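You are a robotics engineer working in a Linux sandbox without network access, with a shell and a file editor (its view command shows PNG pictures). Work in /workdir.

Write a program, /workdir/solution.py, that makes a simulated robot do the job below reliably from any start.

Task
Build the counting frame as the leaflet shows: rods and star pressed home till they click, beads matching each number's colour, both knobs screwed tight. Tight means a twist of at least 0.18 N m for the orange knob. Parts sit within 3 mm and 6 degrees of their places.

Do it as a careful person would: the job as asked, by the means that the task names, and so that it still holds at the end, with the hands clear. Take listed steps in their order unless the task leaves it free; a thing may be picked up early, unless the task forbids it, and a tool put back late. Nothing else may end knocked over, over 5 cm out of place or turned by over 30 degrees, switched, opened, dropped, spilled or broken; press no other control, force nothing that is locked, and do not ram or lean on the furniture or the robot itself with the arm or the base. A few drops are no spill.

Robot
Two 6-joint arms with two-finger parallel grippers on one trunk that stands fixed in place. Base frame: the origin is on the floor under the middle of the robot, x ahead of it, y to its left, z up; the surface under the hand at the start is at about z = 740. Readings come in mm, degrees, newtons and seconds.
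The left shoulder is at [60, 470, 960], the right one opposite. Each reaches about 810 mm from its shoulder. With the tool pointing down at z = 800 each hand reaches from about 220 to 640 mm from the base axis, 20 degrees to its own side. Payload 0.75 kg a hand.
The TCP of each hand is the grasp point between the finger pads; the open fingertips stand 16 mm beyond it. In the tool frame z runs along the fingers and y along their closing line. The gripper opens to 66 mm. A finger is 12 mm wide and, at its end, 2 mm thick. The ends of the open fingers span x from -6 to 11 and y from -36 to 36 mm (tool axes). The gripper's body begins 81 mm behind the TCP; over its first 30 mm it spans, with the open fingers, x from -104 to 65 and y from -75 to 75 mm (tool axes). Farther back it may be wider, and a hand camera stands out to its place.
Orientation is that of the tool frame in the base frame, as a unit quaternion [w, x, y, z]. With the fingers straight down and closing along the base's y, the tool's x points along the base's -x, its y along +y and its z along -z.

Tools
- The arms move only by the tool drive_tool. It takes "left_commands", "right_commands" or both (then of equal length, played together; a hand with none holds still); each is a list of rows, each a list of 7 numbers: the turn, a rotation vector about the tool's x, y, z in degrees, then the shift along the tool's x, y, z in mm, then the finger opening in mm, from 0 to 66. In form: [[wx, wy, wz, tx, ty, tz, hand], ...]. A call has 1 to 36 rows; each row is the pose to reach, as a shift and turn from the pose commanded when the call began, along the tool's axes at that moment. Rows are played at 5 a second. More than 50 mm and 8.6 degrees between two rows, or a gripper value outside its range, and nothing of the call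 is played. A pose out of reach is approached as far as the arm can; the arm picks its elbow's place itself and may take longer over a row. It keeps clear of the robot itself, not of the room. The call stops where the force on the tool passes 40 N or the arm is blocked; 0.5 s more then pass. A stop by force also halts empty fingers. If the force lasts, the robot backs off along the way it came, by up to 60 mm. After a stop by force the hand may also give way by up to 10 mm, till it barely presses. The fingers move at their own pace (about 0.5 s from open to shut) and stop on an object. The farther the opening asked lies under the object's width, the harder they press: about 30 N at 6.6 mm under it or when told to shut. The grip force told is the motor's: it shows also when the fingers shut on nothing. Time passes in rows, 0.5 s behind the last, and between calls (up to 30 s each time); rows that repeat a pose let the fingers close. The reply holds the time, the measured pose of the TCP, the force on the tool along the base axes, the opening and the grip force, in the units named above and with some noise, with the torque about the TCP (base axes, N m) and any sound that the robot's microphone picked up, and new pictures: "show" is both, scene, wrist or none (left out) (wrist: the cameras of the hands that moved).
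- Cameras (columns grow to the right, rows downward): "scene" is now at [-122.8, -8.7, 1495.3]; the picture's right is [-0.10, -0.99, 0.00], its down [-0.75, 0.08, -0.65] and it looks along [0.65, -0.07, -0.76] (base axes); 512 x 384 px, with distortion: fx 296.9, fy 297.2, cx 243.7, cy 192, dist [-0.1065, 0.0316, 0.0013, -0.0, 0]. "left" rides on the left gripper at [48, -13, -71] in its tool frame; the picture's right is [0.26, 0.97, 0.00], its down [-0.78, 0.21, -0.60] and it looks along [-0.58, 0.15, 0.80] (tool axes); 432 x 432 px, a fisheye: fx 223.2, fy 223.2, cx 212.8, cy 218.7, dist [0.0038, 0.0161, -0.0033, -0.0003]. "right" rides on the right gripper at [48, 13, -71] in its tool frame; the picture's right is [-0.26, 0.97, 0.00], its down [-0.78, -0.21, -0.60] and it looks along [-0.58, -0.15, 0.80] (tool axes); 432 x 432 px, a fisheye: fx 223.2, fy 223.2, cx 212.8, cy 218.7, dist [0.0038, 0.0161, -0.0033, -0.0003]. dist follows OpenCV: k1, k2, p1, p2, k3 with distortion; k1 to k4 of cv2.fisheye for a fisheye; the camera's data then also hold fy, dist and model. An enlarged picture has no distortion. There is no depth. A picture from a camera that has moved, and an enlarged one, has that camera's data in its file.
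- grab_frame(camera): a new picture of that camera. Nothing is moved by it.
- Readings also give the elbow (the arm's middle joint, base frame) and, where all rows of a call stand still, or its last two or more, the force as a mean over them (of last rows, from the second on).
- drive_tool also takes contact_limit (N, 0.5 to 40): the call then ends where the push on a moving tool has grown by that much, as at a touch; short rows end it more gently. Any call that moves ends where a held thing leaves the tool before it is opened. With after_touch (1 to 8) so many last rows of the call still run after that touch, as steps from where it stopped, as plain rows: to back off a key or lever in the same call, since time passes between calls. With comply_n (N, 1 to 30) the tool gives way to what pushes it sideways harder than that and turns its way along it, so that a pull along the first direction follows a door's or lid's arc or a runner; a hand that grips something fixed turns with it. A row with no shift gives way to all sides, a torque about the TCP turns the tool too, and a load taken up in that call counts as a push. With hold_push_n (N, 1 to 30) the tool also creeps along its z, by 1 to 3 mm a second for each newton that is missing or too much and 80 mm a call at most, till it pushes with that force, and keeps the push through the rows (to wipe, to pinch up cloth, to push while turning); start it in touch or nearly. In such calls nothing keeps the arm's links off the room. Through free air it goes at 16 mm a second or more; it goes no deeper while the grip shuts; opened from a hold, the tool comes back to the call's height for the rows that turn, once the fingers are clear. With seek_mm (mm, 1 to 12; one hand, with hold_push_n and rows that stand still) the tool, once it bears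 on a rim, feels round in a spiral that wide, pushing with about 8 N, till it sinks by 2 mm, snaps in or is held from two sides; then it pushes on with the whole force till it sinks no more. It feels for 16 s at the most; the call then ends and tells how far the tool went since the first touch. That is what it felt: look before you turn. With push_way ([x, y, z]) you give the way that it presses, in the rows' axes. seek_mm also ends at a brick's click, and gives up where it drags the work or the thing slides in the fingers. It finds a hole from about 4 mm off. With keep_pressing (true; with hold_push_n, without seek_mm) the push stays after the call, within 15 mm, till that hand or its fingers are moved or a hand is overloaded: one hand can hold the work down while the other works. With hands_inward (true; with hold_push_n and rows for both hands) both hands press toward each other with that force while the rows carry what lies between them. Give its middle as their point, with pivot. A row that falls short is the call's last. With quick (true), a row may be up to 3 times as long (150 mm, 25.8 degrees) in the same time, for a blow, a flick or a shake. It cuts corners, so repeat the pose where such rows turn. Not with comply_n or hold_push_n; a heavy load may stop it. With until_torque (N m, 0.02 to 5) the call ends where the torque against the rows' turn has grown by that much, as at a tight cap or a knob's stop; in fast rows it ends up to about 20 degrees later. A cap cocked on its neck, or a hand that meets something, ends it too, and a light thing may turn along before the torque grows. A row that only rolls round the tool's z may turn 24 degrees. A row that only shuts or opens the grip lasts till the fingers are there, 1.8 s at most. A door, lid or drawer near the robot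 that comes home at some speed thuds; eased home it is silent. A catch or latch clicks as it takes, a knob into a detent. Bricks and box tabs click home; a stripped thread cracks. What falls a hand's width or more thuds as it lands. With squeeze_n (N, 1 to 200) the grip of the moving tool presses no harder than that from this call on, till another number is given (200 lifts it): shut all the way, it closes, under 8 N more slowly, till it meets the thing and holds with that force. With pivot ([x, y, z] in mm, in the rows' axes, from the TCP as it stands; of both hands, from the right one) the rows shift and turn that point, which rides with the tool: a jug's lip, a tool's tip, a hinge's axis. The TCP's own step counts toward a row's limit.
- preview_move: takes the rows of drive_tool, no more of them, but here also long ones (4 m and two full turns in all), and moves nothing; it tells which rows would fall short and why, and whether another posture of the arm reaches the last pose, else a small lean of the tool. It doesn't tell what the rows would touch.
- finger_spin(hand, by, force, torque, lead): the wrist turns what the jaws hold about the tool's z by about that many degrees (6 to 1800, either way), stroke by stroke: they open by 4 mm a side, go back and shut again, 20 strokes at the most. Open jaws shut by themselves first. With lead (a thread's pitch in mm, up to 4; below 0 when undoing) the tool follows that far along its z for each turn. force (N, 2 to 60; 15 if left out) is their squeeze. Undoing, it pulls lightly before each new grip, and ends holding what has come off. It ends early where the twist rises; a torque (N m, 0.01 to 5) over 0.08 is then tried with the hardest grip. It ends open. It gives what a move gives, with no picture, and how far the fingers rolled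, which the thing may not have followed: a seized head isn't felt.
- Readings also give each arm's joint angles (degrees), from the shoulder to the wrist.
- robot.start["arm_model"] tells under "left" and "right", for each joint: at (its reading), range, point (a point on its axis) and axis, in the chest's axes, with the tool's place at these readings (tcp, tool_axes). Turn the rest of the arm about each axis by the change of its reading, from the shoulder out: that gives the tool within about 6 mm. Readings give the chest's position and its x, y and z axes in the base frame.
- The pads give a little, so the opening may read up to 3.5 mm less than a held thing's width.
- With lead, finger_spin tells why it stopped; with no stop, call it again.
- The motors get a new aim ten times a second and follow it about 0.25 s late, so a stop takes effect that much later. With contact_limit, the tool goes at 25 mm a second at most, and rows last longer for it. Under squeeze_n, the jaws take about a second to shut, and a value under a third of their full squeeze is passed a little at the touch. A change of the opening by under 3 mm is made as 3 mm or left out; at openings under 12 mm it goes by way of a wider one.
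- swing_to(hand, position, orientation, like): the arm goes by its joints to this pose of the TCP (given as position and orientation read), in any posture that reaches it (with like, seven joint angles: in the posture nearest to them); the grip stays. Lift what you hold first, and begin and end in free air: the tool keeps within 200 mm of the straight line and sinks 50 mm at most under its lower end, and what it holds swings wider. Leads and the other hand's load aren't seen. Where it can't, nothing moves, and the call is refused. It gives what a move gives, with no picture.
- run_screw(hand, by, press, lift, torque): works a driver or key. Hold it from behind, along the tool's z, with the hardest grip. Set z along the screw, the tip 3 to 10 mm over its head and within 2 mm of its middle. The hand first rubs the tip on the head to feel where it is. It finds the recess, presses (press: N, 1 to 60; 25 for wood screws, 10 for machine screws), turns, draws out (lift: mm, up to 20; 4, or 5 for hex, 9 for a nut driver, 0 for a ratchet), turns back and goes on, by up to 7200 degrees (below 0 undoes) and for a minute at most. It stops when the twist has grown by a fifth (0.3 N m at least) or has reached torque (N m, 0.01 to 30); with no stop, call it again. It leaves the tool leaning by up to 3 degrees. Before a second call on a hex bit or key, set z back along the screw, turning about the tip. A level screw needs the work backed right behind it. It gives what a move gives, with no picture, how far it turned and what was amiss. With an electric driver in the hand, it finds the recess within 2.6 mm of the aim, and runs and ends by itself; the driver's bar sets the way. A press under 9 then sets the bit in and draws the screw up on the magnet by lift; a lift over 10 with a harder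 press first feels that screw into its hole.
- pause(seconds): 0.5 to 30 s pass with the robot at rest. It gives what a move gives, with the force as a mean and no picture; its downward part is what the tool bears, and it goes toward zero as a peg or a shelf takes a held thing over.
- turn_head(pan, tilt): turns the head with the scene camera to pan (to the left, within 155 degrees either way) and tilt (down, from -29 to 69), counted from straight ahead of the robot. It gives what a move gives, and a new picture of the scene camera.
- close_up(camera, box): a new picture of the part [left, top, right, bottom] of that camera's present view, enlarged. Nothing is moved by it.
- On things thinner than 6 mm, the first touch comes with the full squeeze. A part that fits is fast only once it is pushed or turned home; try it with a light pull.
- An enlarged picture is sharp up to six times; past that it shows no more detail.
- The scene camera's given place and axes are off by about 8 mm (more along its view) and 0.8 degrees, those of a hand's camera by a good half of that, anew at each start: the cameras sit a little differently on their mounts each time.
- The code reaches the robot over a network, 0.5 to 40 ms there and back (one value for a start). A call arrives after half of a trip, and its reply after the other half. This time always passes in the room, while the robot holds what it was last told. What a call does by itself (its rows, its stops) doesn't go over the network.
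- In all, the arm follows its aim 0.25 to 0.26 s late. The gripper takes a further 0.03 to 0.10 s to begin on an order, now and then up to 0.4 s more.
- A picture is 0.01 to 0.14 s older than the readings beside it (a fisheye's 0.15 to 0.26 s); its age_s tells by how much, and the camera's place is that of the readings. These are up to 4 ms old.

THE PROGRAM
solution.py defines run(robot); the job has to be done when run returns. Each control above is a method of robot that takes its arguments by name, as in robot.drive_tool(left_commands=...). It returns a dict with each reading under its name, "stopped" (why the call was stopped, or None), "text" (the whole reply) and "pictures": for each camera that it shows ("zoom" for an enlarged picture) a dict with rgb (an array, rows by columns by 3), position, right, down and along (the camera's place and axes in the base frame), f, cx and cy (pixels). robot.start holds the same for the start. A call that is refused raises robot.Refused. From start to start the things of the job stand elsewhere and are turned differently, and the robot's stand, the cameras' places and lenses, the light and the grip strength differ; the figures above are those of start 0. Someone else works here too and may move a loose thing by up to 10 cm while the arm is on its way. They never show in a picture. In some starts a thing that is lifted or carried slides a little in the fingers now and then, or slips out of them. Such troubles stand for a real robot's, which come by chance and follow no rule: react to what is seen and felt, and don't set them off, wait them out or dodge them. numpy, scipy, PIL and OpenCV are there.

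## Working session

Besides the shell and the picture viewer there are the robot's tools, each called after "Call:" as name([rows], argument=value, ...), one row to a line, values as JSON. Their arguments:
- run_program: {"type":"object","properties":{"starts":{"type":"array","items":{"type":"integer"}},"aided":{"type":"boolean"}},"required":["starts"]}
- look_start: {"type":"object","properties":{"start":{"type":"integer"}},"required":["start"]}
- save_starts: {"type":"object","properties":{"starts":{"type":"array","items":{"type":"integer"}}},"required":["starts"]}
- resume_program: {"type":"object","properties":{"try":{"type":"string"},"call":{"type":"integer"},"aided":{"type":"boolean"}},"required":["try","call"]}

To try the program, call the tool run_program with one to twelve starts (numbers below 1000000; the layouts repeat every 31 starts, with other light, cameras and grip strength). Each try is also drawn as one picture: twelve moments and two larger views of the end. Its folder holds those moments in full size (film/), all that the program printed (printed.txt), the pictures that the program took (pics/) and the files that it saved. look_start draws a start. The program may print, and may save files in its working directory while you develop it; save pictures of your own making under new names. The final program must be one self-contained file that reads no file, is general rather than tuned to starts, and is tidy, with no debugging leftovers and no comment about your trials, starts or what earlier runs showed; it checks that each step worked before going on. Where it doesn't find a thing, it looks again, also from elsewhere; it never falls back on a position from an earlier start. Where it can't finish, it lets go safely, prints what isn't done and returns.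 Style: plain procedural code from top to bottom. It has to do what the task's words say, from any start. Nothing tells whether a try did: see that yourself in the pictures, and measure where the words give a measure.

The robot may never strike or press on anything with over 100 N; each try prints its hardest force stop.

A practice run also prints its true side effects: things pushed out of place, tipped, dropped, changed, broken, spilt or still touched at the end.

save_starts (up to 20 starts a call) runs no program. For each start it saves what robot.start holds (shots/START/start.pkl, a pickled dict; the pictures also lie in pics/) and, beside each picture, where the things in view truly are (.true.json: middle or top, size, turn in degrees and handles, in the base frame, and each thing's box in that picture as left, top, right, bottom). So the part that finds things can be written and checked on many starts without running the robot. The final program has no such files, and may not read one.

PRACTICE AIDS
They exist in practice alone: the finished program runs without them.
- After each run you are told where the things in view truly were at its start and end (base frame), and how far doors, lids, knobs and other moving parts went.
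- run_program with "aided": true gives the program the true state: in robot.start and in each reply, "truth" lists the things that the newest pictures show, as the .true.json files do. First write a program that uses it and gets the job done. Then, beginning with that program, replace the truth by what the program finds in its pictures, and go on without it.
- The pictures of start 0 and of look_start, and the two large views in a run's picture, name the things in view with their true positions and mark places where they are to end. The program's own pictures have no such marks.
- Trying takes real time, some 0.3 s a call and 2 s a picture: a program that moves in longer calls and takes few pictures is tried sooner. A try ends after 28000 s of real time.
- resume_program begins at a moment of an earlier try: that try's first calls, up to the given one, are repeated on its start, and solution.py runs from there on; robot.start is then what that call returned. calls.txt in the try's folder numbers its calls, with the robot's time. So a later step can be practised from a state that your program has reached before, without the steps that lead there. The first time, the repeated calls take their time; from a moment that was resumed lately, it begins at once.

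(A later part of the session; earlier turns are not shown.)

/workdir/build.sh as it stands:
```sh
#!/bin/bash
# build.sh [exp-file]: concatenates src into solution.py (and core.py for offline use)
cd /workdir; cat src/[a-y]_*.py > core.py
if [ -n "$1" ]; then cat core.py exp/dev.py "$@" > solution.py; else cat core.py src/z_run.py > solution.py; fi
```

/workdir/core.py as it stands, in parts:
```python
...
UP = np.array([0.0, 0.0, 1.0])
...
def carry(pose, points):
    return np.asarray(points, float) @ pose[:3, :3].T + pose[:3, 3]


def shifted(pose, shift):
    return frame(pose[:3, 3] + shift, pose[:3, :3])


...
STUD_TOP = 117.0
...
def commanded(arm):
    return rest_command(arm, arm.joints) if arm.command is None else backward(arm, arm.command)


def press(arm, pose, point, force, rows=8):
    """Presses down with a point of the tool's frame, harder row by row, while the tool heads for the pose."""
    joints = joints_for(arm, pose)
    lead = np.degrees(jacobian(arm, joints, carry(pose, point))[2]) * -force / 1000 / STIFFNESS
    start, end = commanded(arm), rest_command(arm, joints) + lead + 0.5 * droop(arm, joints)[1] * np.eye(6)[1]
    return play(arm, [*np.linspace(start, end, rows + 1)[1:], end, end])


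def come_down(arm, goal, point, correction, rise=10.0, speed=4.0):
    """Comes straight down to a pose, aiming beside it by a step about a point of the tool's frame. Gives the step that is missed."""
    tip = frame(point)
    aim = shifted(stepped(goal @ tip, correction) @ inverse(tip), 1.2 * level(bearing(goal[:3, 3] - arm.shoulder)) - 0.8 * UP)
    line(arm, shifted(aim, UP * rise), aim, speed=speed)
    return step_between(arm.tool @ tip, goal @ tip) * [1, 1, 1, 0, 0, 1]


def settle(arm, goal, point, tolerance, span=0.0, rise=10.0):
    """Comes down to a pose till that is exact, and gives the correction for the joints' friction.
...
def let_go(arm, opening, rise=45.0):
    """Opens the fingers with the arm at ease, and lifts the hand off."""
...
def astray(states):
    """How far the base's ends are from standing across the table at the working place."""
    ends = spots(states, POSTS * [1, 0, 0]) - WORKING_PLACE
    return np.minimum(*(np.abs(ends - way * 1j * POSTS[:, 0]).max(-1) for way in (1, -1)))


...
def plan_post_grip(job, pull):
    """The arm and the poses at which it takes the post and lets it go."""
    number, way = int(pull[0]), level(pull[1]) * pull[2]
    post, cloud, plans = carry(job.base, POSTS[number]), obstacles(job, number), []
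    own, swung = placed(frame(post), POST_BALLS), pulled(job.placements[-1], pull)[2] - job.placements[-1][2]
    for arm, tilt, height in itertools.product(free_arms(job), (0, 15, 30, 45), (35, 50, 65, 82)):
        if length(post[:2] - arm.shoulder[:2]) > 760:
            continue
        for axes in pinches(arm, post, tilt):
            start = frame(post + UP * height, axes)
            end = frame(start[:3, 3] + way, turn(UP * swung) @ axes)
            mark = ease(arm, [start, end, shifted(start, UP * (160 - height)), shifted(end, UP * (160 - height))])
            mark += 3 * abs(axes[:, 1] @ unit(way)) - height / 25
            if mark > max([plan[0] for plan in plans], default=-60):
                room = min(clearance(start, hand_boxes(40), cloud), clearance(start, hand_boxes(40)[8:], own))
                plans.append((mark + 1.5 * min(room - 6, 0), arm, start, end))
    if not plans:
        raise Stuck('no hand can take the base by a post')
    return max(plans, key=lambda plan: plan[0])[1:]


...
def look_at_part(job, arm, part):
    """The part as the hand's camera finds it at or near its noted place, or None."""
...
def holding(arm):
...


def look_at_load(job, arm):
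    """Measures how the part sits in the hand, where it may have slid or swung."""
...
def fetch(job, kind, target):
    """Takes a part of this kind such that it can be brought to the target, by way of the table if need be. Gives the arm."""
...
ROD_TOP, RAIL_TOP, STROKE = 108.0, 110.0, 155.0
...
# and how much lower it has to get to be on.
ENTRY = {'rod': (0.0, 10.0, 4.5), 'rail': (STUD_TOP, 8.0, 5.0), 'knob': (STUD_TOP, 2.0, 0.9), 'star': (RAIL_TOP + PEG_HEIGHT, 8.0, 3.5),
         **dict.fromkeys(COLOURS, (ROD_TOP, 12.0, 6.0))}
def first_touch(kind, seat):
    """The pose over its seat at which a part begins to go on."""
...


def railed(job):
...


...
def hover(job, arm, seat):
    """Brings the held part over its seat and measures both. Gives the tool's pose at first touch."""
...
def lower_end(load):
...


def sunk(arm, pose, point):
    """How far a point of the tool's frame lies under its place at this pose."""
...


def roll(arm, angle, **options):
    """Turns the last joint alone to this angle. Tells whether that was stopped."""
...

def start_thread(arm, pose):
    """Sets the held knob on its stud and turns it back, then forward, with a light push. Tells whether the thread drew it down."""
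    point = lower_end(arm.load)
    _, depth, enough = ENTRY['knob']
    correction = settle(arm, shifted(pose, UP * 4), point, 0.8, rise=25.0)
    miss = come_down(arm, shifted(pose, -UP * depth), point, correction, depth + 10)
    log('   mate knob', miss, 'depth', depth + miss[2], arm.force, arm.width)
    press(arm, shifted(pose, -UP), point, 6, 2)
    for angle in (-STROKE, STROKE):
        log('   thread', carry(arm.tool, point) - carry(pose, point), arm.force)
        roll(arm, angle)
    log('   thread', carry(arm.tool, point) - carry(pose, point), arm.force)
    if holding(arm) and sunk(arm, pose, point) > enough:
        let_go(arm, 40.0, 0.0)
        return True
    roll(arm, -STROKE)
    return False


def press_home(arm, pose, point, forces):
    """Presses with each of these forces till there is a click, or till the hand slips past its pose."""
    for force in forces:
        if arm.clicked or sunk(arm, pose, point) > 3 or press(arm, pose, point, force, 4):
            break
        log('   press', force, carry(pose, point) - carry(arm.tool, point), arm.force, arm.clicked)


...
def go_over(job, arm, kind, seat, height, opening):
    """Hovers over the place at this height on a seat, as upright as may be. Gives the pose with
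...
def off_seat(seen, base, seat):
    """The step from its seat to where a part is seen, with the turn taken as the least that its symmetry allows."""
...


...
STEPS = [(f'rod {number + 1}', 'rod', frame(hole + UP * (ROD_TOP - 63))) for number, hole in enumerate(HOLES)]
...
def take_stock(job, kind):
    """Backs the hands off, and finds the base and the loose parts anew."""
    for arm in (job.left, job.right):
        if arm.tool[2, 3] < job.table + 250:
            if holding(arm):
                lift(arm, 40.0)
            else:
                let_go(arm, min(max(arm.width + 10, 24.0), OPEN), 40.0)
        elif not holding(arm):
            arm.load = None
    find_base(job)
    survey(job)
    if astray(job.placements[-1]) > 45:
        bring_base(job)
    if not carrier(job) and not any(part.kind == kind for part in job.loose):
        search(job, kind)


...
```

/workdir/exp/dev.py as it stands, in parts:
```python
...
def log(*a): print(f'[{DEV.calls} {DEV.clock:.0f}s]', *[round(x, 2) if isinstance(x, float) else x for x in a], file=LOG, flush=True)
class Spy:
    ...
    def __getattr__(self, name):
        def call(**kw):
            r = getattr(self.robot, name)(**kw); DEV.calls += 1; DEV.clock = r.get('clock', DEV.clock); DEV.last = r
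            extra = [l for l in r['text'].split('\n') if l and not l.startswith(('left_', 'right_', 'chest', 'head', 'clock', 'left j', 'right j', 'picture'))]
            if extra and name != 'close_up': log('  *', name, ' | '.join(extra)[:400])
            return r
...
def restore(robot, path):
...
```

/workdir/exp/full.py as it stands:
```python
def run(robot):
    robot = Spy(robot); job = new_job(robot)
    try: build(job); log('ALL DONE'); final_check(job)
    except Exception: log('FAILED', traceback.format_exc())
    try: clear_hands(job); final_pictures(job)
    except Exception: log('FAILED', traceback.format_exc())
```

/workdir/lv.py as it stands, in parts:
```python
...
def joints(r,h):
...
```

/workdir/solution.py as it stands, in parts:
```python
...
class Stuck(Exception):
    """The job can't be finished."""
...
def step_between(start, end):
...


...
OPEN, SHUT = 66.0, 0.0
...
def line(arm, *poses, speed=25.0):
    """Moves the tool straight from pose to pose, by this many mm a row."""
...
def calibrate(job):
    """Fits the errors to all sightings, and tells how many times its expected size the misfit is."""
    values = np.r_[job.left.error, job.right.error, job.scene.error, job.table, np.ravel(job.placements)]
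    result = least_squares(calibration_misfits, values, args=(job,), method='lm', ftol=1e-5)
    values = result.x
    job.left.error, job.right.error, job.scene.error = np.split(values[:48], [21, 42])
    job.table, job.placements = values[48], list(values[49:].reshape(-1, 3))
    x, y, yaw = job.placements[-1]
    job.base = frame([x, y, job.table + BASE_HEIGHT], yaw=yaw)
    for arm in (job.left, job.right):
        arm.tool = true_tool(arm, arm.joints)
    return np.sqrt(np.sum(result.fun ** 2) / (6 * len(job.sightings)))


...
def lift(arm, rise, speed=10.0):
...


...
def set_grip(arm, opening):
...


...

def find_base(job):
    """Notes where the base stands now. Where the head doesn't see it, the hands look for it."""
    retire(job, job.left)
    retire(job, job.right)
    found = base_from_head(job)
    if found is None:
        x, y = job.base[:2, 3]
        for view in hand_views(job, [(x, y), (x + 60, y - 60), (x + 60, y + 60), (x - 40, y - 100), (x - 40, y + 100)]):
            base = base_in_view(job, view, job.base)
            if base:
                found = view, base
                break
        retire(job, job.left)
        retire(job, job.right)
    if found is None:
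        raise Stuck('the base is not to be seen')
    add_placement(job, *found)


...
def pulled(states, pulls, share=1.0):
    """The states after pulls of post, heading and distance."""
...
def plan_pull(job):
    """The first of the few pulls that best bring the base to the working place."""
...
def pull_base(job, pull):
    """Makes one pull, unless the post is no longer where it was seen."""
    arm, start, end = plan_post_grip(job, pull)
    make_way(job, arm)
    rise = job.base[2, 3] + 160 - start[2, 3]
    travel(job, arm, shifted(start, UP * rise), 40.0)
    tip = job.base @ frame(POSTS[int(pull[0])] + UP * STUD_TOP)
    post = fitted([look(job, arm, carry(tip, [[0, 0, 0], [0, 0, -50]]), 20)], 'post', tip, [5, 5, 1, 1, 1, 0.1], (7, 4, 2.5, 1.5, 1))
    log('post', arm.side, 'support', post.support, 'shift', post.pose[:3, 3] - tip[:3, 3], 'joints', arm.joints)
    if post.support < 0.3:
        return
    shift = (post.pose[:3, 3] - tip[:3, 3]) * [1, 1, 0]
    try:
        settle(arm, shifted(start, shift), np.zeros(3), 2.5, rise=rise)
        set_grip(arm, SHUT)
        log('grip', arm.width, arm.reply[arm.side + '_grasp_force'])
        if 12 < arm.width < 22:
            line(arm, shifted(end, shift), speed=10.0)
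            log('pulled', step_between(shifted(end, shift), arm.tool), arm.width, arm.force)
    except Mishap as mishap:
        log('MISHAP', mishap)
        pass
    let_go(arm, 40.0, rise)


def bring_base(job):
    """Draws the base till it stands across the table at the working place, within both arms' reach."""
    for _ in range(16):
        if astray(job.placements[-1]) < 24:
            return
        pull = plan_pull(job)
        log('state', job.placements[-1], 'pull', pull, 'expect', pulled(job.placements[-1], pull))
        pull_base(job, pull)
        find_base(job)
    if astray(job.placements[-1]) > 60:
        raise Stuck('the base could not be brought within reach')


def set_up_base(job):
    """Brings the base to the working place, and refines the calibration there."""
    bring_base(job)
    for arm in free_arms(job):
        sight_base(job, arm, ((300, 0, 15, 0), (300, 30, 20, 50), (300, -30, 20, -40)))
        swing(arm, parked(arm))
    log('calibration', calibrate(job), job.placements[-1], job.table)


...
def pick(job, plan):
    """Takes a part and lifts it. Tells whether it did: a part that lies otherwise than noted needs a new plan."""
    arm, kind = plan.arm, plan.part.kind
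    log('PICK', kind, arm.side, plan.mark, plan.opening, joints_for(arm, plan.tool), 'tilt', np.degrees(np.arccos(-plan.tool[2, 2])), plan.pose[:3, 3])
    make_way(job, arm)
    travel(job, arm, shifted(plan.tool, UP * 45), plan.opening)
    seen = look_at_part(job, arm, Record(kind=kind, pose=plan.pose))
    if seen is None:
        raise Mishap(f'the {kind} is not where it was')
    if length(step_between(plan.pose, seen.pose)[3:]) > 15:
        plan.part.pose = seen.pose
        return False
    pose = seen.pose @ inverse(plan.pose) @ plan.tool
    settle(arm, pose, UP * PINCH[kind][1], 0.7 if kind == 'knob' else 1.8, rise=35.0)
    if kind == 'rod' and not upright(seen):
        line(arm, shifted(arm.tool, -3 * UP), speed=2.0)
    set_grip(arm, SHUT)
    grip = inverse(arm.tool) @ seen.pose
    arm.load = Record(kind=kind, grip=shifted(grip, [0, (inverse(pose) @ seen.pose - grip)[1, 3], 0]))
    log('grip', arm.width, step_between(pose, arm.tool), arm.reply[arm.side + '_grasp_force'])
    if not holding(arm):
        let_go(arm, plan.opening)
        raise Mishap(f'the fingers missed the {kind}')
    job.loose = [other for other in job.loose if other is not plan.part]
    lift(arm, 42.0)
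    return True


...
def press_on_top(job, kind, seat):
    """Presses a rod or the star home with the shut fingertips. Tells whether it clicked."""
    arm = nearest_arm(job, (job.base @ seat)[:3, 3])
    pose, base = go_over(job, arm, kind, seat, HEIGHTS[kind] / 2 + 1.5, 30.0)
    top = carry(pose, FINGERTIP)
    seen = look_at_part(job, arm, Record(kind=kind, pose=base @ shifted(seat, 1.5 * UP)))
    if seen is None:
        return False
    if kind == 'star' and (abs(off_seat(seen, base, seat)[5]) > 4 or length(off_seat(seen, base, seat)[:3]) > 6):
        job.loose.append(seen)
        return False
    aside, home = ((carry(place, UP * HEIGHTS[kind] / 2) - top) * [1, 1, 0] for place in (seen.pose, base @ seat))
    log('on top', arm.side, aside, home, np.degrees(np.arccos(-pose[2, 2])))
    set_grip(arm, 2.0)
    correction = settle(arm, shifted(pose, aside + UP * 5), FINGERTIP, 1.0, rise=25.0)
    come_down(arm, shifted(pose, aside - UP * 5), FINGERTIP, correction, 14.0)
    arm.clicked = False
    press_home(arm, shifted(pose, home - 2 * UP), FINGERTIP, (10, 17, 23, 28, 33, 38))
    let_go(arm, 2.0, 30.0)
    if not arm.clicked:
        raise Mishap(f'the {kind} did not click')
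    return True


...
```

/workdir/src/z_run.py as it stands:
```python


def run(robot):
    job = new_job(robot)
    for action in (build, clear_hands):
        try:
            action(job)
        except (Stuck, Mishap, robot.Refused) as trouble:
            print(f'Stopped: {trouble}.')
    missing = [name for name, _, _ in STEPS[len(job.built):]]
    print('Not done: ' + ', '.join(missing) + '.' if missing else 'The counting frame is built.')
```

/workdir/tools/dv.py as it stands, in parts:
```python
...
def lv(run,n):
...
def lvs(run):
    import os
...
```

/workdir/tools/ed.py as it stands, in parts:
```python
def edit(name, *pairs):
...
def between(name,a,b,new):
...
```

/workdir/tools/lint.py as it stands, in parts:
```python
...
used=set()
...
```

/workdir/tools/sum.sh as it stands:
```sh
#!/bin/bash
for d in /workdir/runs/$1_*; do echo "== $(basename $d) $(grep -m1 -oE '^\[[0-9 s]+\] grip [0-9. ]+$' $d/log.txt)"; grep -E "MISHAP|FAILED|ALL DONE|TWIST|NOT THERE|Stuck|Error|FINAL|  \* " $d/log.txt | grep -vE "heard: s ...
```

```bash
cd /workdir; tools/sum.sh 035 200 24
```

```text
== 035_start14 [57 65s] grip 17.3 33.1
[266 409s] TWIST 0.27 0.01
[373 582s] TWIST 0.35 0.02
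[402 634s] ALL DONE
[406 638s] FINAL star off [-0.04  0.32  0.12  0.07 -0.38  0.91]
== 035_start16 [54 62s] grip 17.6 32.1
[193 287s]   * drive_tool stopped in row 12 (right hand): the held thing left the tool; the commanded pose is now the measured one
[198 299s] MISHAP the base is not where it was
[225 334s]   * drive_tool stops so far: 1, the hardest at 55 N | stopped in row 6 (left hand): the force on the tool passed its limit at 55 N (the readings are from after the stop); the commanded pose
[225 334s] MISHAP stopped in row 6 (left hand): the force on the tool passed its limit at 55 N (the readings are from after the stop); the commanded pose is now the measured one
[226 335s]   * drive_tool stops so far: 1, the hardest at 55 N
[227 336s]   * drive_tool stops so far: 1, the hardest at 55 N
[228 339s]   * drive_tool stops so far: 1, the hardest at 55 N
[229 347s]   * drive_tool stops so far: 1, the hardest at 55 N
[230 348s]   * swing_to stops so far: 1, the hardest at 55 N
[236 352s]   * drive_tool stops so far: 1, the hardest at 55 N
[237 353s]   * pause stops so far: 1, the hardest at 55 N
[239 358s]   * drive_tool stops so far: 1, the hardest at 55 N
[240 358s]   * swing_to stops so far: 1, the hardest at 55 N
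[241 365s]   * drive_tool stops so far: 1, the hardest at 55 N
[242 366s]   * pause stops so far: 1, the hardest at 55 N
[244 368s]   * drive_tool stops so far: 2, the hardest at 55 N | stopped in row 6 (left hand): the force on the tool passed its limit at 48 N (the readings are from after the stop); the commanded pose
[244 368s] MISHAP stopped in row 6 (left hand): the force on the tool passed its limit at 48 N (the readings are from after the stop); the commanded pose is now the measured one
[245 369s]   * drive_tool stops so far: 2, the hardest at 55 N
[246 370s]   * drive_tool stops so far: 2, the hardest at 55 N
[247 373s]   * drive_tool stops so far: 2, the hardest at 55 N
[248 381s]   * drive_tool stops so far: 2, the hardest at 55 N
[249 382s]   * swing_to stops so far: 2, the hardest at 55 N
[255 386s]   * drive_tool stops so far: 2, the hardest at 55 N
[256 388s]   * pause stops so far: 2, the hardest at 55 N
== 035_start3 [53 60s] grip 17.7 24.7
[163 232s]   * drive_tool stopped in row 4 (right hand): the held thing left the tool; the commanded pose is now the measured one
[171 244s] MISHAP the knob is not seen in the hand
[284 410s] TWIST 0.29 0.03
[324 500s]   * drive_tool stopped in row 8 (left hand): the held thing left the tool; the commanded pose is now the measured one
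[330 516s] MISHAP the base is not where it was
[459 714s] TWIST 0.28 0.03
[467 729s] MISHAP the star is not where it was
[491 762s]   * drive_tool stops so far: 1, the hardest at 60 N | stopped in row 6 (left hand): the force on the tool passed its limit at 60 N (the readings are from after the stop); the commanded pose
[491 762s] MISHAP stopped in row 6 (left hand): the force on the tool passed its limit at 60 N (the readings are from after the stop); the commanded pose is now the measured one
[492 763s]   * drive_tool stops so far: 1, the hardest at 60 N
[493 764s]   * drive_tool stops so far: 1, the hardest at 60 N
[494 768s]   * drive_tool stops so far: 1, the hardest at 60 N
[495 774s]   * drive_tool stops so far: 1, the hardest at 60 N
[496 775s]   * swing_to stops so far: 1, the hardest at 60 N
[502 780s]   * drive_tool stops so far: 1, the hardest at 60 N
[503 781s]   * pause stops so far: 1, the hardest at 60 N
[505 785s]   * drive_tool stops so far: 1, the hardest at 60 N
[506 786s]   * swing_to stops so far: 1, the hardest at 60 N
[507 792s]   * drive_tool stops so far: 1, the hardest at 60 N
[508 793s]   * pause stops so far: 1, the hardest at 60 N
[510 795s]   * drive_tool stops so far: 2, the hardest at 66 N | stopped in row 6 (left hand): the force on the tool passed its limit at 66 N (the readings are from after the stop); the commanded pose
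[510 795s] MISHAP stopped in row 6 (left hand): the force on the tool passed its limit at 66 N (the readings are from after the stop); the commanded pose is now the measured one
[511 796s]   * drive_tool stops so far: 2, the hardest at 66 N
[512 797s]   * drive_tool stops so far: 2, the hardest at 66 N
== 035_start8 [58 65s] grip 17.4 33.4
[305 467s] TWIST 0.31 0.02
[403 629s] TWIST 0.32 -0.01
[431 680s] ALL DONE
[437 691s] FINAL star off [-0.14 -0.21  0.57 -0.63 -0.82  0.31]
```

```bash
cd /workdir; python3 - <<'E'
import re
s=open('exp/dev.py').read()
s=s.replace("""            if extra and name""","""            extra = [l.replace('(the readings are from after the stop); the commanded pose is now the measured one', '') for l in extra if not l.startswith('stops so far')]
            if extra and name""")
open('exp/dev.py','w').write(s)
E
sed -i 's/grep -vE "heard: snap\$|torque grew"/grep -vE "heard: snap$|torque grew|stops so far: [0-9]+, the hardest at [0-9]+ N$"/' tools/sum.sh
grep -vE "stops so far: [0-9]+, the hardest at [0-9]+ N$|   way" runs/035_start16/log.txt | awk -F'[][ ]' '$2>=178 && $2<=246' | cut -c1-260
```

```text
[178 261s] grip 26.4 [ 0.69  0.23 -0.    0.18 -0.33  0.22] 33.2
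[179 263s] hover 2.93 [ 61.96  11.46 103.95  -2.46  64.76   3.66]
[182 267s] frame 0.44 87 92 [0. 0. 0.] [ 0.4   0.9   0.82  0.18 -0.02  0.06]
[185 270s] load knob support 0.73 46 1 step [-0.56 -0.08 -0.35  0.08  1.95  0.02] grip [-0.5  -0.08 13.15]
[186 272s]    settle [ 0.16 -2.36 -0.11 -0.    0.   -0.17]
[187 275s]    settle [-1.43 -0.7  -0.1   0.    0.    0.14]
[188 277s]    settle [ 0.54  1.36  1.08  0.   -0.    0.09]
[189 279s]    settle [-0.24 -0.51  0.78 -0.    0.    0.15]
[190 281s]    mate knob [-0.31 -0.19 -0.89  0.    0.    0.02] depth 1.11 [-1.2 -0.2  3.2] 26.2
[191 282s]    thread [ 0.31  0.09 -1.11] [0.5 0.  7.5]
[192 284s]    thread [-0.31  1.44 -2.51] [2.4 2.8 6.4]
[193 287s]   * drive_tool stopped in row 12 (right hand): the held thing left the tool; the commanded pose is now the measured one
[193 287s]    thread [-7.28  2.73 -3.24] [ 0.   1.3 -0.7]
[195 292s] hover 2.92 [ 62.03  10.18 105.88  -2.57  62.16   3.76]
[198 299s] MISHAP the base is not where it was
[221 322s] survey [('rod', 629, -422, 812, 1.0, 0.97), ('rod', 536, -426, 812, 1.0, 0.96), ('rod', 486, -426, 812, 1.0, 0.95), ('rod', 586, -426, 812, 1.0, 0.94), ('knob', 570, -375, 755, 1.0, 0.97), ('star', 632, -353, 750, 1.0, 0.98), ('purple', 576, 276, 75
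[221 322s] state [257.29   2.73 102.6 ] pull [ 1.  0. 45.] expect [279.46  -3.59  91.58]
[224 332s] post left support 0.72 shift [-1.26 -0.25 -0.05] joints [-46.14  18.08 102.39 -43.08  80.02 124.93]
[225 334s]   * drive_tool stops so far: 1, the hardest at 55 N | stopped in row 6 (left hand): the force on the tool passed its limit at 55 N (the readings are from after the stop); the commanded pose is now the measured one
[225 334s] MISHAP stopped in row 6 (left hand): the force on the tool passed its limit at 55 N (the readings are from after the stop); the commanded pose is now the measured one
[240 358s] state [256.65   1.08 102.53] pull [ 1.  0. 45.] expect [278.8   -5.21  91.5 ]
[243 366s] post left support 0.65 shift [-0.73  1.27 -0.18] joints [-46.23  18.22 102.02 -42.82  80.05 124.59]
[244 368s]   * drive_tool stops so far: 2, the hardest at 55 N | stopped in row 6 (left hand): the force on the tool passed its limit at 48 N (the readings are from after the stop); the commanded pose is now the measured one
[244 368s] MISHAP stopped in row 6 (left hand): the force on the tool passed its limit at 48 N (the readings are from after the stop); the commanded pose is now the measured one
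```

View /workdir/runs/035_start16/film.png

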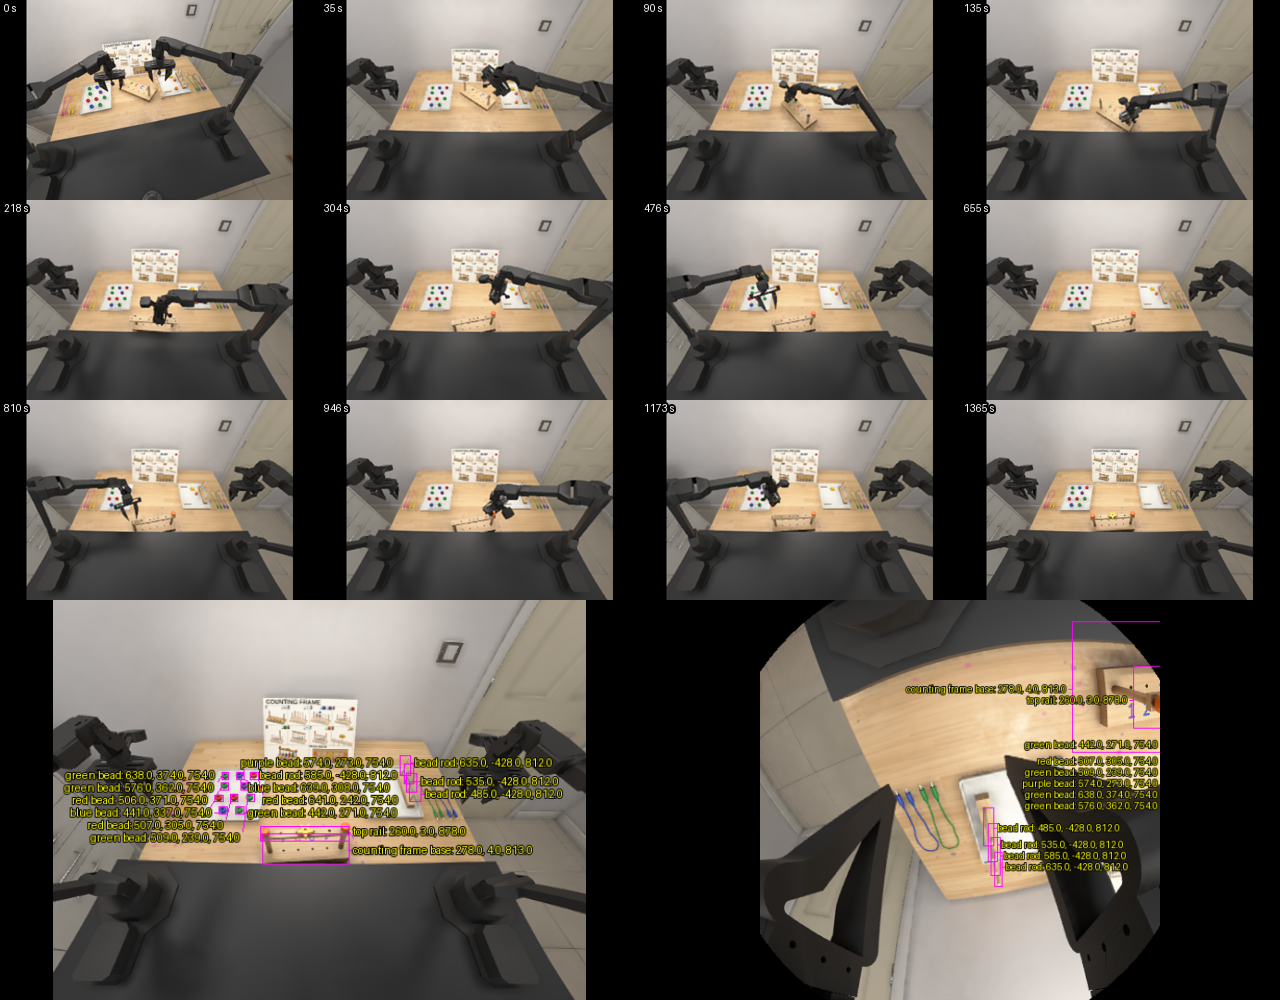

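```bash
cd /workdir; grep -vE "stops so far: [0-9]+, the hardest at [0-9]+ N$|   way" runs/035_start3/log.txt | awk -F'[][ ]' '($2>=150 && $2<=200) || ($2>=308 && $2<=365) || ($2>=455 && $2<=491)' | cut -c1-220
```

```text
[150 210s] hover 2.92 [ 60.29  12.53 103.07  -3.15  67.19  -2.34]
[153 215s] frame 0.36 79 81 [0. 0. 0.] [ 0.51 -0.17 -0.23  0.07 -0.03 -0.09]
[156 218s] load knob support 0.67 42 1 step [ 0.17 -1.06 -0.2  -0.11  1.42  0.06] grip [ 0.72 -1.06 13.46]
[157 220s]    settle [-1.32 -1.65  0.14 -0.   -0.    0.15]
[158 222s]    settle [-0.53 -1.01 -0.47 -0.    0.   -0.25]
[159 225s]    settle [ 0.16 -0.28 -0.26 -0.    0.   -0.1 ]
[160 227s]    mate knob [ 0.04 -0.34 -0.66  0.   -0.    0.04] depth 1.34 [ 0.4 -0.1  3.4] 26.8
[161 228s]    thread [-0.05  0.34 -1.24] [-0.4 -2.   3.7]
[162 230s]    thread [ 0.96 -0.29 -3.64] [ 0.4 -5.1  6.7]
[163 232s]   * drive_tool stopped in row 4 (right hand): the held thing left the tool; the commanded pose is now the measured one
[163 232s]    thread [-4.42  4.06 -3.99] [ 1.4 -0.4  0.2]
[165 236s] hover 2.92 [ 60.45  11.67 104.37  -3.16  65.34  -2.23]
[168 242s] frame 0.56 110 123 [7. 0. 0.] [ 7.37 -0.16  0.03  0.02 -0.01  7.02]
[171 244s] load knob support 0.0 0 21 step [ 0.  0.  0. -0.  0.  0.] grip [ 0.72 -1.06 13.46]
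[171 244s] MISHAP the knob is not seen in the hand
[194 267s] survey [('rod', 594, -475, 813, 1.0, 0.83), ('rod', 493, -475, 813, 1.0, 0.79), ('rod', 543, -475, 813, 1.0, 0.79), ('rod', 644, -474, 813, 1.0, 0.77), ('knob', 480, -402, 756, 1.0, 1.0), ('star', 641, -401, 7
[197 275s] frame 0.65 148 148 [0. 0. 0.] [ 0.12  0.33  0.1   0.01 -0.02 -0.09]
[200 278s] look knob support 1.0 62 step [ 0.27  0.04  3.04  0.94 -0.65 -0.  ]
[200 278s] knob off [ 0.27  0.04  6.04  0.94 -0.65 -0.  ]
[310 476s] look knob support 0.94 58 step [-5.53  2.03  1.02  0.67 -0.88  0.  ]
[311 478s]    settle [-0.22  0.47  1.34 -0.   -0.    0.08]
[312 480s] grip 26.4 [ 0.45 -0.8  -0.93  0.13  0.14 -0.08] 23.9
[313 482s] hover 3.0 [-64.21  14.91  99.79  -0.03  67.07   0.07]
[316 486s] frame 0.3 65 63 [-7.  0.  0.] [-12.65  -0.5    0.21  -0.02  -0.12  -0.3 ]
[319 489s] load knob support 0.78 49 1 step [-0.94 -0.47 -0.2   0.01  1.77  0.1 ] grip [-0.43 -0.47 12.38]
[320 492s]    settle [-2.04  2.22 -1.13  0.    0.    0.13]
[321 494s]    settle [-0.54 -0.15  0.88  0.    0.    0.07]
[322 496s]    mate knob [ 0.69  0.58 -0.51  0.   -0.    0.07] depth 1.49 [-1.3  0.9 -1.9] 26.4
[323 497s]    thread [-0.59 -0.47 -1.39] [-0.6  0.   3.4]
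[324 500s]   * drive_tool stopped in row 8 (left hand): the held thing left the tool; the commanded pose is now the measured one
[324 500s]    thread [ 0.03 -1.61 -2.47] [ 0.5 -1.8  1.3]
[325 503s]    thread [-0.99 -2.02 -1.17] [-0.6 -0.6  0.4]
[327 509s] hover 2.99 [-65.72  12.83 102.91  -0.    64.27  -1.27]
[330 516s] MISHAP the base is not where it was
[359 549s] survey [('rod', 493, -475, 813, 1.0, 0.85), ('rod', 594, -475, 813, 1.0, 0.8), ('rod', 544, -475, 813, 1.0, 0.76), ('rod', 644, -473, 813, 1.0, 0.76), ('star', 641, -401, 751, 1.0, 1.0), ('purple', 588, 241, 7
[459 714s] twists [0.3  0.32 0.32 0.23 0.23 0.37 0.35]
[459 714s] TWIST 0.28 0.03
[462 718s] CHECKPOINT the_star
[462 718s] plans star 3.08 3.08 None
[462 718s] PICK star right 3.08 62.0 [ 13.08  53.91  64.06 -23.26  55.73  68.36] tilt 19.08 [ 641.11 -401.45  750.87]
[467 729s] look star support 0.0 0 step [0. 0. 0. 0. 0. 0.]
[467 729s] MISHAP the star is not where it was
[487 750s] survey [('rod', 493, -474, 813, 1.0, 0.81), ('rod', 593, -475, 813, 1.0, 0.8), ('rod', 543, -475, 813, 1.0, 0.79), ('rod', 644, -473, 813, 1.0, 0.69), ('star', 592, -329, 750, 1.0, 0.98), ('purple', 588, 241, 
[487 750s] state [266.76  18.15 100.56] pull [  1. 330.  45.] expect [288.9   -8.83  92.47]
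[490 760s] post left support 0.45 shift [ 2.5   0.33 -0.27] joints [-41.7   11.87 112.79 -48.    71.57 119.09]
[491 762s]   * drive_tool stops so far: 1, the hardest at 60 N | stopped in row 6 (left hand): the force on the tool passed its limit at 60 N (the readings are from after the stop); the commanded pose is now the measured
[491 762s] MISHAP stopped in row 6 (left hand): the force on the tool passed its limit at 60 N (the readings are from after the stop); the commanded pose is now the measured one
```

```bash
cd /workdir; python3 - <<'E'
import sys; sys.path.insert(0,'tools')
from dv import *
for r in('035_start16','035_start3'): print([n for n in lvs(r) if lv(r,n).side!='scene' and 150<n<340])
E
grep -vE "stops so far: [0-9]+, the hardest at [0-9]+ N$|   way" runs/035_start8/log.txt | grep -E "thread|mate knob|knob height" | cut -c1-120 | head -30
```

```text
[152, 155, 167, 170, 173, 182, 185, 198, 211, 214, 224, 238, 243, 257, 262, 276, 281, 295, 300, 314, 319, 333, 338]
[153, 156, 168, 171, 184, 187, 197, 200, 203, 212, 222, 231, 240, 249, 259, 273, 291, 299, 310, 316, 319, 330]
[225 340s]    mate knob [-0.05  0.38 -0.9   0.    0.    0.07] depth 1.1 [-1.9  2.5 -2.3] 26.3
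[226 341s]    thread [ 0.01 -0.35 -1.19] [-2.   1.7  2.8]
[227 344s]    thread [ 0.52  1.49 -0.91] [-1.3  2.1  4.6]
[228 347s]    thread [-0.62  0.97 -2.95] [0.8 0.2 6.6]
[236 359s] knob height 5.1 False
[246 377s] knob height 3.82 False
[255 393s] knob height 2.89 False
[265 411s] knob height 1.79 False
[276 432s] knob height 0.86 False
[286 449s] knob height -0.37 False
[298 460s] knob height -0.33 True
[325 502s]    mate knob [-1.34 -0.63 -1.05  0.    0.    0.16] depth 0.95 [-0.6 -0.1  0.6] 26.3
[326 504s]    thread [ 1.39  0.55 -0.95] [ 0.6  1.6 10.1]
[327 506s]    thread [ 1.62 -0.33 -2.54] [-1.9  0.2  1.3]
[328 510s]    thread [ 1.54  0.06 -3.87] [0.7 0.5 2. ]
[336 522s] knob height 6.1 False
[347 542s] knob height 4.95 False
[354 556s] knob height 3.9 False
[363 573s] knob height 2.7 False
[373 591s] knob height 1.44 False
[380 603s] knob height 0.71 False
[396 623s] knob height 0.41 True
```

```bash
cd /workdir; grep -h CHECKPOINT runs/035_start3/log.txt runs/035_start8/log.txt runs/035_start16/log.txt; cat > exp/e15.py <<'E'


def state(arm, pose, point, tag):
    m = np.array(arm.reply[arm.side + '_moment'])
    log(tag, 'j5', round(arm.joints[5]), 'pos', carry(arm.tool, point) - carry(pose, point), 'F', arm.force, 'twist', round(-m @ arm.tool[:3, 2], 2), 'w', arm.width)
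def run(robot):
    robot = Spy(robot); job = restore(robot, '/workdir/runs/035_start3/ck_knob_1.pkl')
    name, kind, seat = STEPS[15]
    arm = fetch(job, kind, job.base @ first_touch(kind, seat))
    pose = hover(job, arm, seat)
    point = lower_end(arm.load)
    correction = settle(arm, shifted(pose, UP * 4), point, 0.8, rise=25.0)
    miss = come_down(arm, shifted(pose, -UP * 2), point, correction, 12)
    state(arm, pose, point, 'down')
    press(arm, shifted(pose, -UP), point, 6, 2)
    state(arm, pose, point, 'press')
    for k in range(12):
        roll(arm, commanded(arm)[5] - 12); state(arm, pose, point, 'back')
        if k % 4 == 3: look_at_load(job, arm)
    for k in range(14):
        roll(arm, commanded(arm)[5] + 20); state(arm, pose, point, 'fwd')
        if k % 4 == 3: look_at_load(job, arm)
    let_go(arm, 40.0)
    base = go_over(job, arm, 'knob', seat, 17.0, 40.0)[1]
    knob = look_at_part(job, arm, Record(kind='knob', pose=base @ shifted(seat, 3 * UP)))
    log('knob off', off_seat(knob, base, seat))
E
./build.sh exp/e15.py
```

```text
[116 150s] CHECKPOINT the_top_rail
[143 196s] CHECKPOINT knob_1
[287 414s] CHECKPOINT knob_2
[462 718s] CHECKPOINT the_star
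[168 228s] CHECKPOINT the_top_rail
[190 267s] CHECKPOINT knob_1
[308 471s] CHECKPOINT knob_2
[406 634s] CHECKPOINT the_star
[142 194s] CHECKPOINT the_top_rail
[170 245s] CHECKPOINT knob_1
[607 1002s] CHECKPOINT knob_2
[795 1307s] CHECKPOINT the_star
```

Call:
resume_program(try="035_start3", call=143)

```text
start 3: the program ran to its end; ended at 277 s after 67 calls; force stops 0; side effects: none; picture: runs/036_start3/film.png
truly, at the start (base frame, mm): counting frame base middle [517.0, -68.0, 813.0], turned 145.0 degrees; purple bead middle [580.0, 236.0, 754.0], turned 95.0 degrees; blue bead middle [461.0, 293.0, 754.0], turned -90.0 degrees; blue bead middle [659.0, 260.0, 754.0], turned -90.0 degrees; red bead middle [508.0, 254.0, 754.0], turned 74.0 degrees; red bead middle [659.0, 194.0, 754.0], turned -90.0 degrees; red bead middle [527.0, 326.0, 754.0], turned -90.0 degrees; green bead middle [461.0, 227.0, 754.0], turned -90.0 degrees; green bead middle [659.0, 326.0, 754.0], turned -90.0 degrees; green bead middle [527.0, 194.0, 754.0], turned -90.0 degrees; green bead middle [593.0, 293.0, 754.0], turned -90.0 degrees; top rail middle [560.0, -330.0, 763.0], turned 0.0 degrees; bead rod middle [485.0, -478.0, 812.0], turned -90.0 degrees; bead rod middle [535.0, -478.0, 812.0], turned -90.0 degrees; bead rod middle [585.0, -478.0, 812.0], turned -90.0 degrees; bead rod middle [635.0, -478.0, 812.0], turned -90.0 degrees
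truly, at the end (base frame, mm): counting frame base middle [262.0, -14.0, 813.0], turned 93.0 degrees; purple bead middle [580.0, 236.0, 754.0], turned 95.0 degrees; blue bead middle [461.0, 293.0, 754.0], turned -90.0 degrees; blue bead middle [659.0, 260.0, 754.0], turned -90.0 degrees; red bead middle [508.0, 254.0, 754.0], turned 74.0 degrees; red bead middle [659.0, 194.0, 754.0], turned -90.0 degrees; red bead middle [527.0, 326.0, 754.0], turned -90.0 degrees; green bead middle [461.0, 227.0, 754.0], turned -90.0 degrees; green bead middle [659.0, 326.0, 754.0], turned -90.0 degrees; green bead middle [527.0, 194.0, 754.0], turned -90.0 degrees; green bead middle [593.0, 293.0, 754.0], turned -90.0 degrees; top rail middle [243.0, -15.0, 878.0], turned 93.0 degrees; bead rod middle [485.0, -478.0, 812.0], turned -90.0 degrees; bead rod middle [535.0, -478.0, 812.0], turned -90.0 degrees; bead rod middle [585.0, -478.0, 812.0], turned -90.0 degrees; bead rod middle [635.0, -478.0, 812.0], turned -90.0 degrees
```

```bash
cd /workdir; grep -vE "   way" runs/036_start3/log.txt | cut -c1-160 | sed -n '6,70p'
```

```text
[149 209s]    settle [ 0.44  0.11  1.07  0.   -0.   -0.14]
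[150 210s] grip 26.8 [-0.1  -0.33 -0.92  0.01 -0.12  0.21] 23.8
[151 212s] hover 2.92 [ 60.34  12.47 103.39  -3.28  66.94  -2.23]
[154 217s] frame 0.36 78 79 [0. 0. 0.] [ 0.32  0.03  0.01  0.11 -0.06 -0.09]
[157 220s] load knob support 0.73 46 1 step [ 0.49 -1.07 -0.49 -0.02  2.04  0.05] grip [ 0.14 -1.07 12.1 ]
[158 222s]    settle [-1.71 -2.13 -0.3  -0.    0.    0.18]
[159 224s]    settle [ 0.17  1.13  0.66  0.   -0.    0.03]
[160 227s]    settle [-0.86 -1.1   0.48 -0.    0.   -0.06]
[161 229s]    settle [-0.08 -0.2  -0.36  0.    0.   -0.07]
[162 231s] down j5 -2 pos [-0.01 -0.26 -1.31] F [-0.2 -1.  -2.7] twist 0.06 w 26.6
[163 232s] press j5 -2 pos [-0.05 -0.27 -1.22] F [-1.  -1.4  3. ] twist -0.01 w 26.6
[164 233s] back j5 -14 pos [-0.09 -0.24 -1.12] F [ 0.5 -0.9  5.1] twist -0.03 w 26.6
[165 234s] back j5 -26 pos [-0.27  0.41 -1.09] F [-0.6 -0.9  2.8] twist 0.02 w 26.6
[166 235s] back j5 -37 pos [ 0.06  0.59 -0.99] F [-1.7 -1.7  4.7] twist -0.04 w 26.6
[167 236s] back j5 -50 pos [-0.29  0.92 -1.3 ] F [-1.6 -1.8  6.7] twist -0.01 w 26.6
[169 237s] load knob support 0.75 47 1 step [-0.07 -0.01  0.05 -0.23  1.14 -0.01] grip [ 0.08 -1.09 12.15]
[170 238s] back j5 -62 pos [-0.52  1.17 -1.19] F [-1.  -2.3 10. ] twist -0.01 w 26.6
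[171 239s] back j5 -74 pos [-0.68  1.3  -1.29] F [-1.3 -2.   7.7] twist -0.07 w 26.6
[172 240s] back j5 -86 pos [-0.89  1.3  -1.31] F [-1.9 -2.7  8.6] twist -0.01 w 26.4
[173 241s] back j5 -98 pos [-1.27  0.98 -1.42] F [-1.5 -5.1  8.4] twist 0.01 w 26.4
[175 242s] load knob support 0.76 48 1 step [ 0.08 -0.02 -0.39 -0.25 -1.06 -0.03] grip [ 0.16 -1.11 11.76]
[176 243s] back j5 -110 pos [-1.32  0.94 -1.43] F [-2.6 -5.4  7.8] twist -0.0 w 26.4
[177 244s] back j5 -122 pos [-1.35  0.82 -1.56] F [-2.4 -4.5  8.9] twist -0.06 w 26.4
[178 245s] back j5 -134 pos [-1.48  0.78 -1.57] F [-2.2 -3.2  9.5] twist -0.07 w 26.4
[179 246s] back j5 -146 pos [-1.95  0.74 -1.36] F [-0.9 -2.3  9.9] twist -0.06 w 26.4
[181 247s] load knob support 0.7 44 1 step [-0.09  0.02 -0.12 -0.12 -1.69  0.05] grip [ 0.06 -1.09 11.64]
[182 248s] fwd j5 -127 pos [-1.76  0.85 -1.67] F [-3.4 -3.6  7.2] twist 0.07 w 26.8
[183 249s] fwd j5 -107 pos [-1.4   0.79 -1.74] F [-0.7 -1.7  3.6] twist 0.05 w 26.8
[184 250s] fwd j5 -87 pos [-0.94  0.91 -1.62] F [-1.2 -1.5  3.6] twist 0.03 w 26.8
[185 251s] fwd j5 -66 pos [-0.53  0.69 -1.63] F [-1.6 -2.   6.6] twist 0.04 w 26.8
[187 252s] load knob support 0.76 48 1 step [-0.14  0.1   0.14 -0.09  1.36  0.02] grip [-0.07 -0.99 11.78]
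[188 253s] fwd j5 -47 pos [-0.31  0.41 -1.73] F [-1.1 -1.7  6.9] twist 0.06 w 26.6
[189 254s] fwd j5 -27 pos [-0.34  0.04 -1.83] F [2.  0.6 3.7] twist 0.04 w 26.4
[190 255s] fwd j5 -6 pos [-0.11 -0.41 -2.06] F [-0.4 -2.2  1.6] twist 0.01 w 26.4
[191 256s] fwd j5 13 pos [-0.18 -0.83 -2.18] F [ 0.2 -2.2  2.9] twist 0.02 w 26.4
[193 257s] load knob support 0.75 47 1 step [ 0.1   0.01  0.15  0.08  1.75 -0.02] grip [ 0.03 -0.98 11.94]
[194 258s] fwd j5 33 pos [-0.47 -1.14 -2.32] F [-1.6 -2.1  1.4] twist 0.1 w 26.6
[195 259s] fwd j5 54 pos [-0.88 -1.4  -2.54] F [-1.2 -2.6  2.3] twist 0.05 w 26.6
[196 260s] fwd j5 73 pos [-1.28 -1.45 -2.67] F [-0.2 -2.5  3.7] twist 0.07 w 26.6
[197 261s] fwd j5 93 pos [-1.67 -1.29 -2.75] F [-1.6 -3.7  5.9] twist 0.02 w 26.6
[199 262s] load knob support 0.71 45 1 step [ 0.   -0.14 -0.16 -0.04 -0.62 -0.  ] grip [ 0.03 -1.12 11.78]
[200 263s] fwd j5 114 pos [-1.9  -0.96 -2.62] F [-1.5 -2.8  3.4] twist 0.03 w 26.6
[201 264s] fwd j5 133 pos [-2.   -0.58 -2.73] F [-2.9 -5.2  3. ] twist 0.05 w 26.6
[207 274s] frame 0.37 81 84 [0. 0. 0.] [-1.01 -0.12 -0.05 -0.01 -0.02  0.1 ]
[210 276s] look knob support 1.0 62 step [-0.01 -0.58  1.96  0.85 -0.53 -0.  ]
[210 276s] knob off [-0.02 -0.58  4.96  0.85 -0.53 -0.  ]
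```

```bash
cd /workdir; cat tools/ed.py; python3 - <<'E'
import sys; sys.path.insert(0,'tools')
from ed import *
between('k_place','def start_thread','def press_home','''def start_thread(arm, pose):
    """Sets the held knob on its stud and turns it with a light push. Tells whether it went onto the thread."""
    point = lower_end(arm.load)
    _, depth, enough = ENTRY['knob']
    correction = settle(arm, shifted(pose, UP * 4), point, 0.8, rise=25.0)
    miss = come_down(arm, shifted(pose, -UP * depth), point, correction, depth + 10)
    log('   mate knob', miss, 'depth', depth + miss[2], arm.force, arm.width)
    press(arm, shifted(pose, -UP), point, 6, 2)
    log('   thread', carry(arm.tool, point) - carry(pose, point), arm.force)
    angle = commanded(arm)[5]
    roll(arm, STROKE, until_torque=0.12)
    log('   thread', carry(arm.tool, point) - carry(pose, point), arm.force, arm.width)
    if holding(arm) and sunk(arm, pose, point) < enough and not roll(arm, angle - 20, until_torque=0.12):
        return False
    let_go(arm, 40.0, 0.0)
    return True


''')
edit('k_place',("'knob': (STUD_TOP, 2.0, 0.9)","'knob': (STUD_TOP, 2.0, 0.7)"))
edit('i_drag',("""                plans.append((mark + 1.5 * min(room - 6, 0), arm, start, end))
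""","""                plans += [(mark + 1.5 * min(room - 6, 0), arm, start, end)] * bool(room > 0)
"""))
edit('m_job',("if astray(job.placements[-1]) > 45:","if astray(job.placements[-1]) > 70 and not railed(job):"))
E
grep -n "torque grew" runs/035_start8/log.txt | head -2
```

```text
def edit(name, *pairs):
    s=open(f'/workdir/src/{name}.py').read()
    for a,b in pairs:
        assert s.count(a)==1,(name,a,s.count(a))
        s=s.replace(a,b)
    open(f'/workdir/src/{name}.py','w').write(s)
def between(name,a,b,new):
    s=open(f'/workdir/src/{name}.py').read(); i=s.index(a); j=s.index(b,i) if b else len(s)
    open(f'/workdir/src/{name}.py','w').write(s[:i]+new+s[j:])
140:[287 450s]   * drive_tool stopped in row 4 (left hand): the torque grew by the amount asked; the commanded pose is now the measured one
196:[381 604s]   * drive_tool stopped in row 3 (right hand): the torque grew by the amount asked; the commanded pose is now the measured one
```

```bash
cd /workdir; python3 - <<'E'
import sys; sys.path.insert(0,'tools')
from ed import *
between('i_drag',"    try:\n        settle(arm, shifted(start, shift)","def set_up_base",'''    settle(arm, shifted(start, shift), np.zeros(3), 2.5, rise=rise)
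    set_grip(arm, SHUT)
    log('grip', arm.width, arm.reply[arm.side + '_grasp_force'])
    if 12 < arm.width < 22:
        line(arm, shifted(end, shift), speed=10.0)
        log('pulled', step_between(shifted(end, shift), arm.tool), arm.width, arm.force)
    let_go(arm, 40.0, rise)


def bring_base(job):
    """Draws the base till it stands across the table at the working place, within both arms' reach."""
    mishaps = 0
    for _ in range(16):
        if astray(job.placements[-1]) < 24 or mishaps == 3:
            break
        pull = plan_pull(job)
        log('state', job.placements[-1], 'pull', pull, 'expect', pulled(job.placements[-1], pull))
        try:
            pull_base(job, pull)
        except Mishap as mishap:
            print(f'While drawing the base: {mishap}.')
            mishaps += 1
            back_off(job)
        find_base(job)
    if astray(job.placements[-1]) > 100:
        raise Stuck('the base could not be brought within reach')


''')
edit('h_search',('''def find_base(job):''','''def back_off(job):
    """Lifts the hands off whatever they were at. What they hold stays in them."""
    for arm in (job.left, job.right):
        if holding(arm):
            lift(arm, 40.0 * (arm.tool[2, 3] < job.table + 250))
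        elif arm.tool[2, 3] < job.table + 250:
            let_go(arm, min(max(arm.width + 10, 24.0), OPEN), 40.0)
        else:
            arm.load = None


def find_base(job):'''))
between('m_job',"    for arm in (job.left, job.right):\n        if arm.tool[2, 3] < job.table + 250:","    find_base(job)","    back_off(job)\n")
edit('m_job',("""            log('MISHAP', mishap)
            shaken = True""","""            print(f'At the {kind}: {mishap}.')
            log('MISHAP', mishap)
            shaken = True"""))
edit('i_drag',("""            mishaps += 1
""","""            log('MISHAP', mishap)
            mishaps += 1
"""))
edit('j_pick',("np.degrees(np.arccos(-plan.tool[2, 2]))","np.degrees(np.arccos(min(-plan.tool[2, 2], 1)))"))
edit('l_fasten',("np.degrees(np.arccos(-pose[2, 2]))","np.degrees(np.arccos(min(-pose[2, 2], 1)))"))
E
cat >> exp/dev.py <<'E'
_print = print
def print(*a, **k):
    if k: _print(*a, **k)
E
./build.sh exp/full.py; python3 tools/lint.py solution.py | tail -3
```

```text
undefined []
unused ['_', 'balls_of', 'restore', 'star_point', 'stroke_outline', 'time']
dups {'fitted', 'look'}
```

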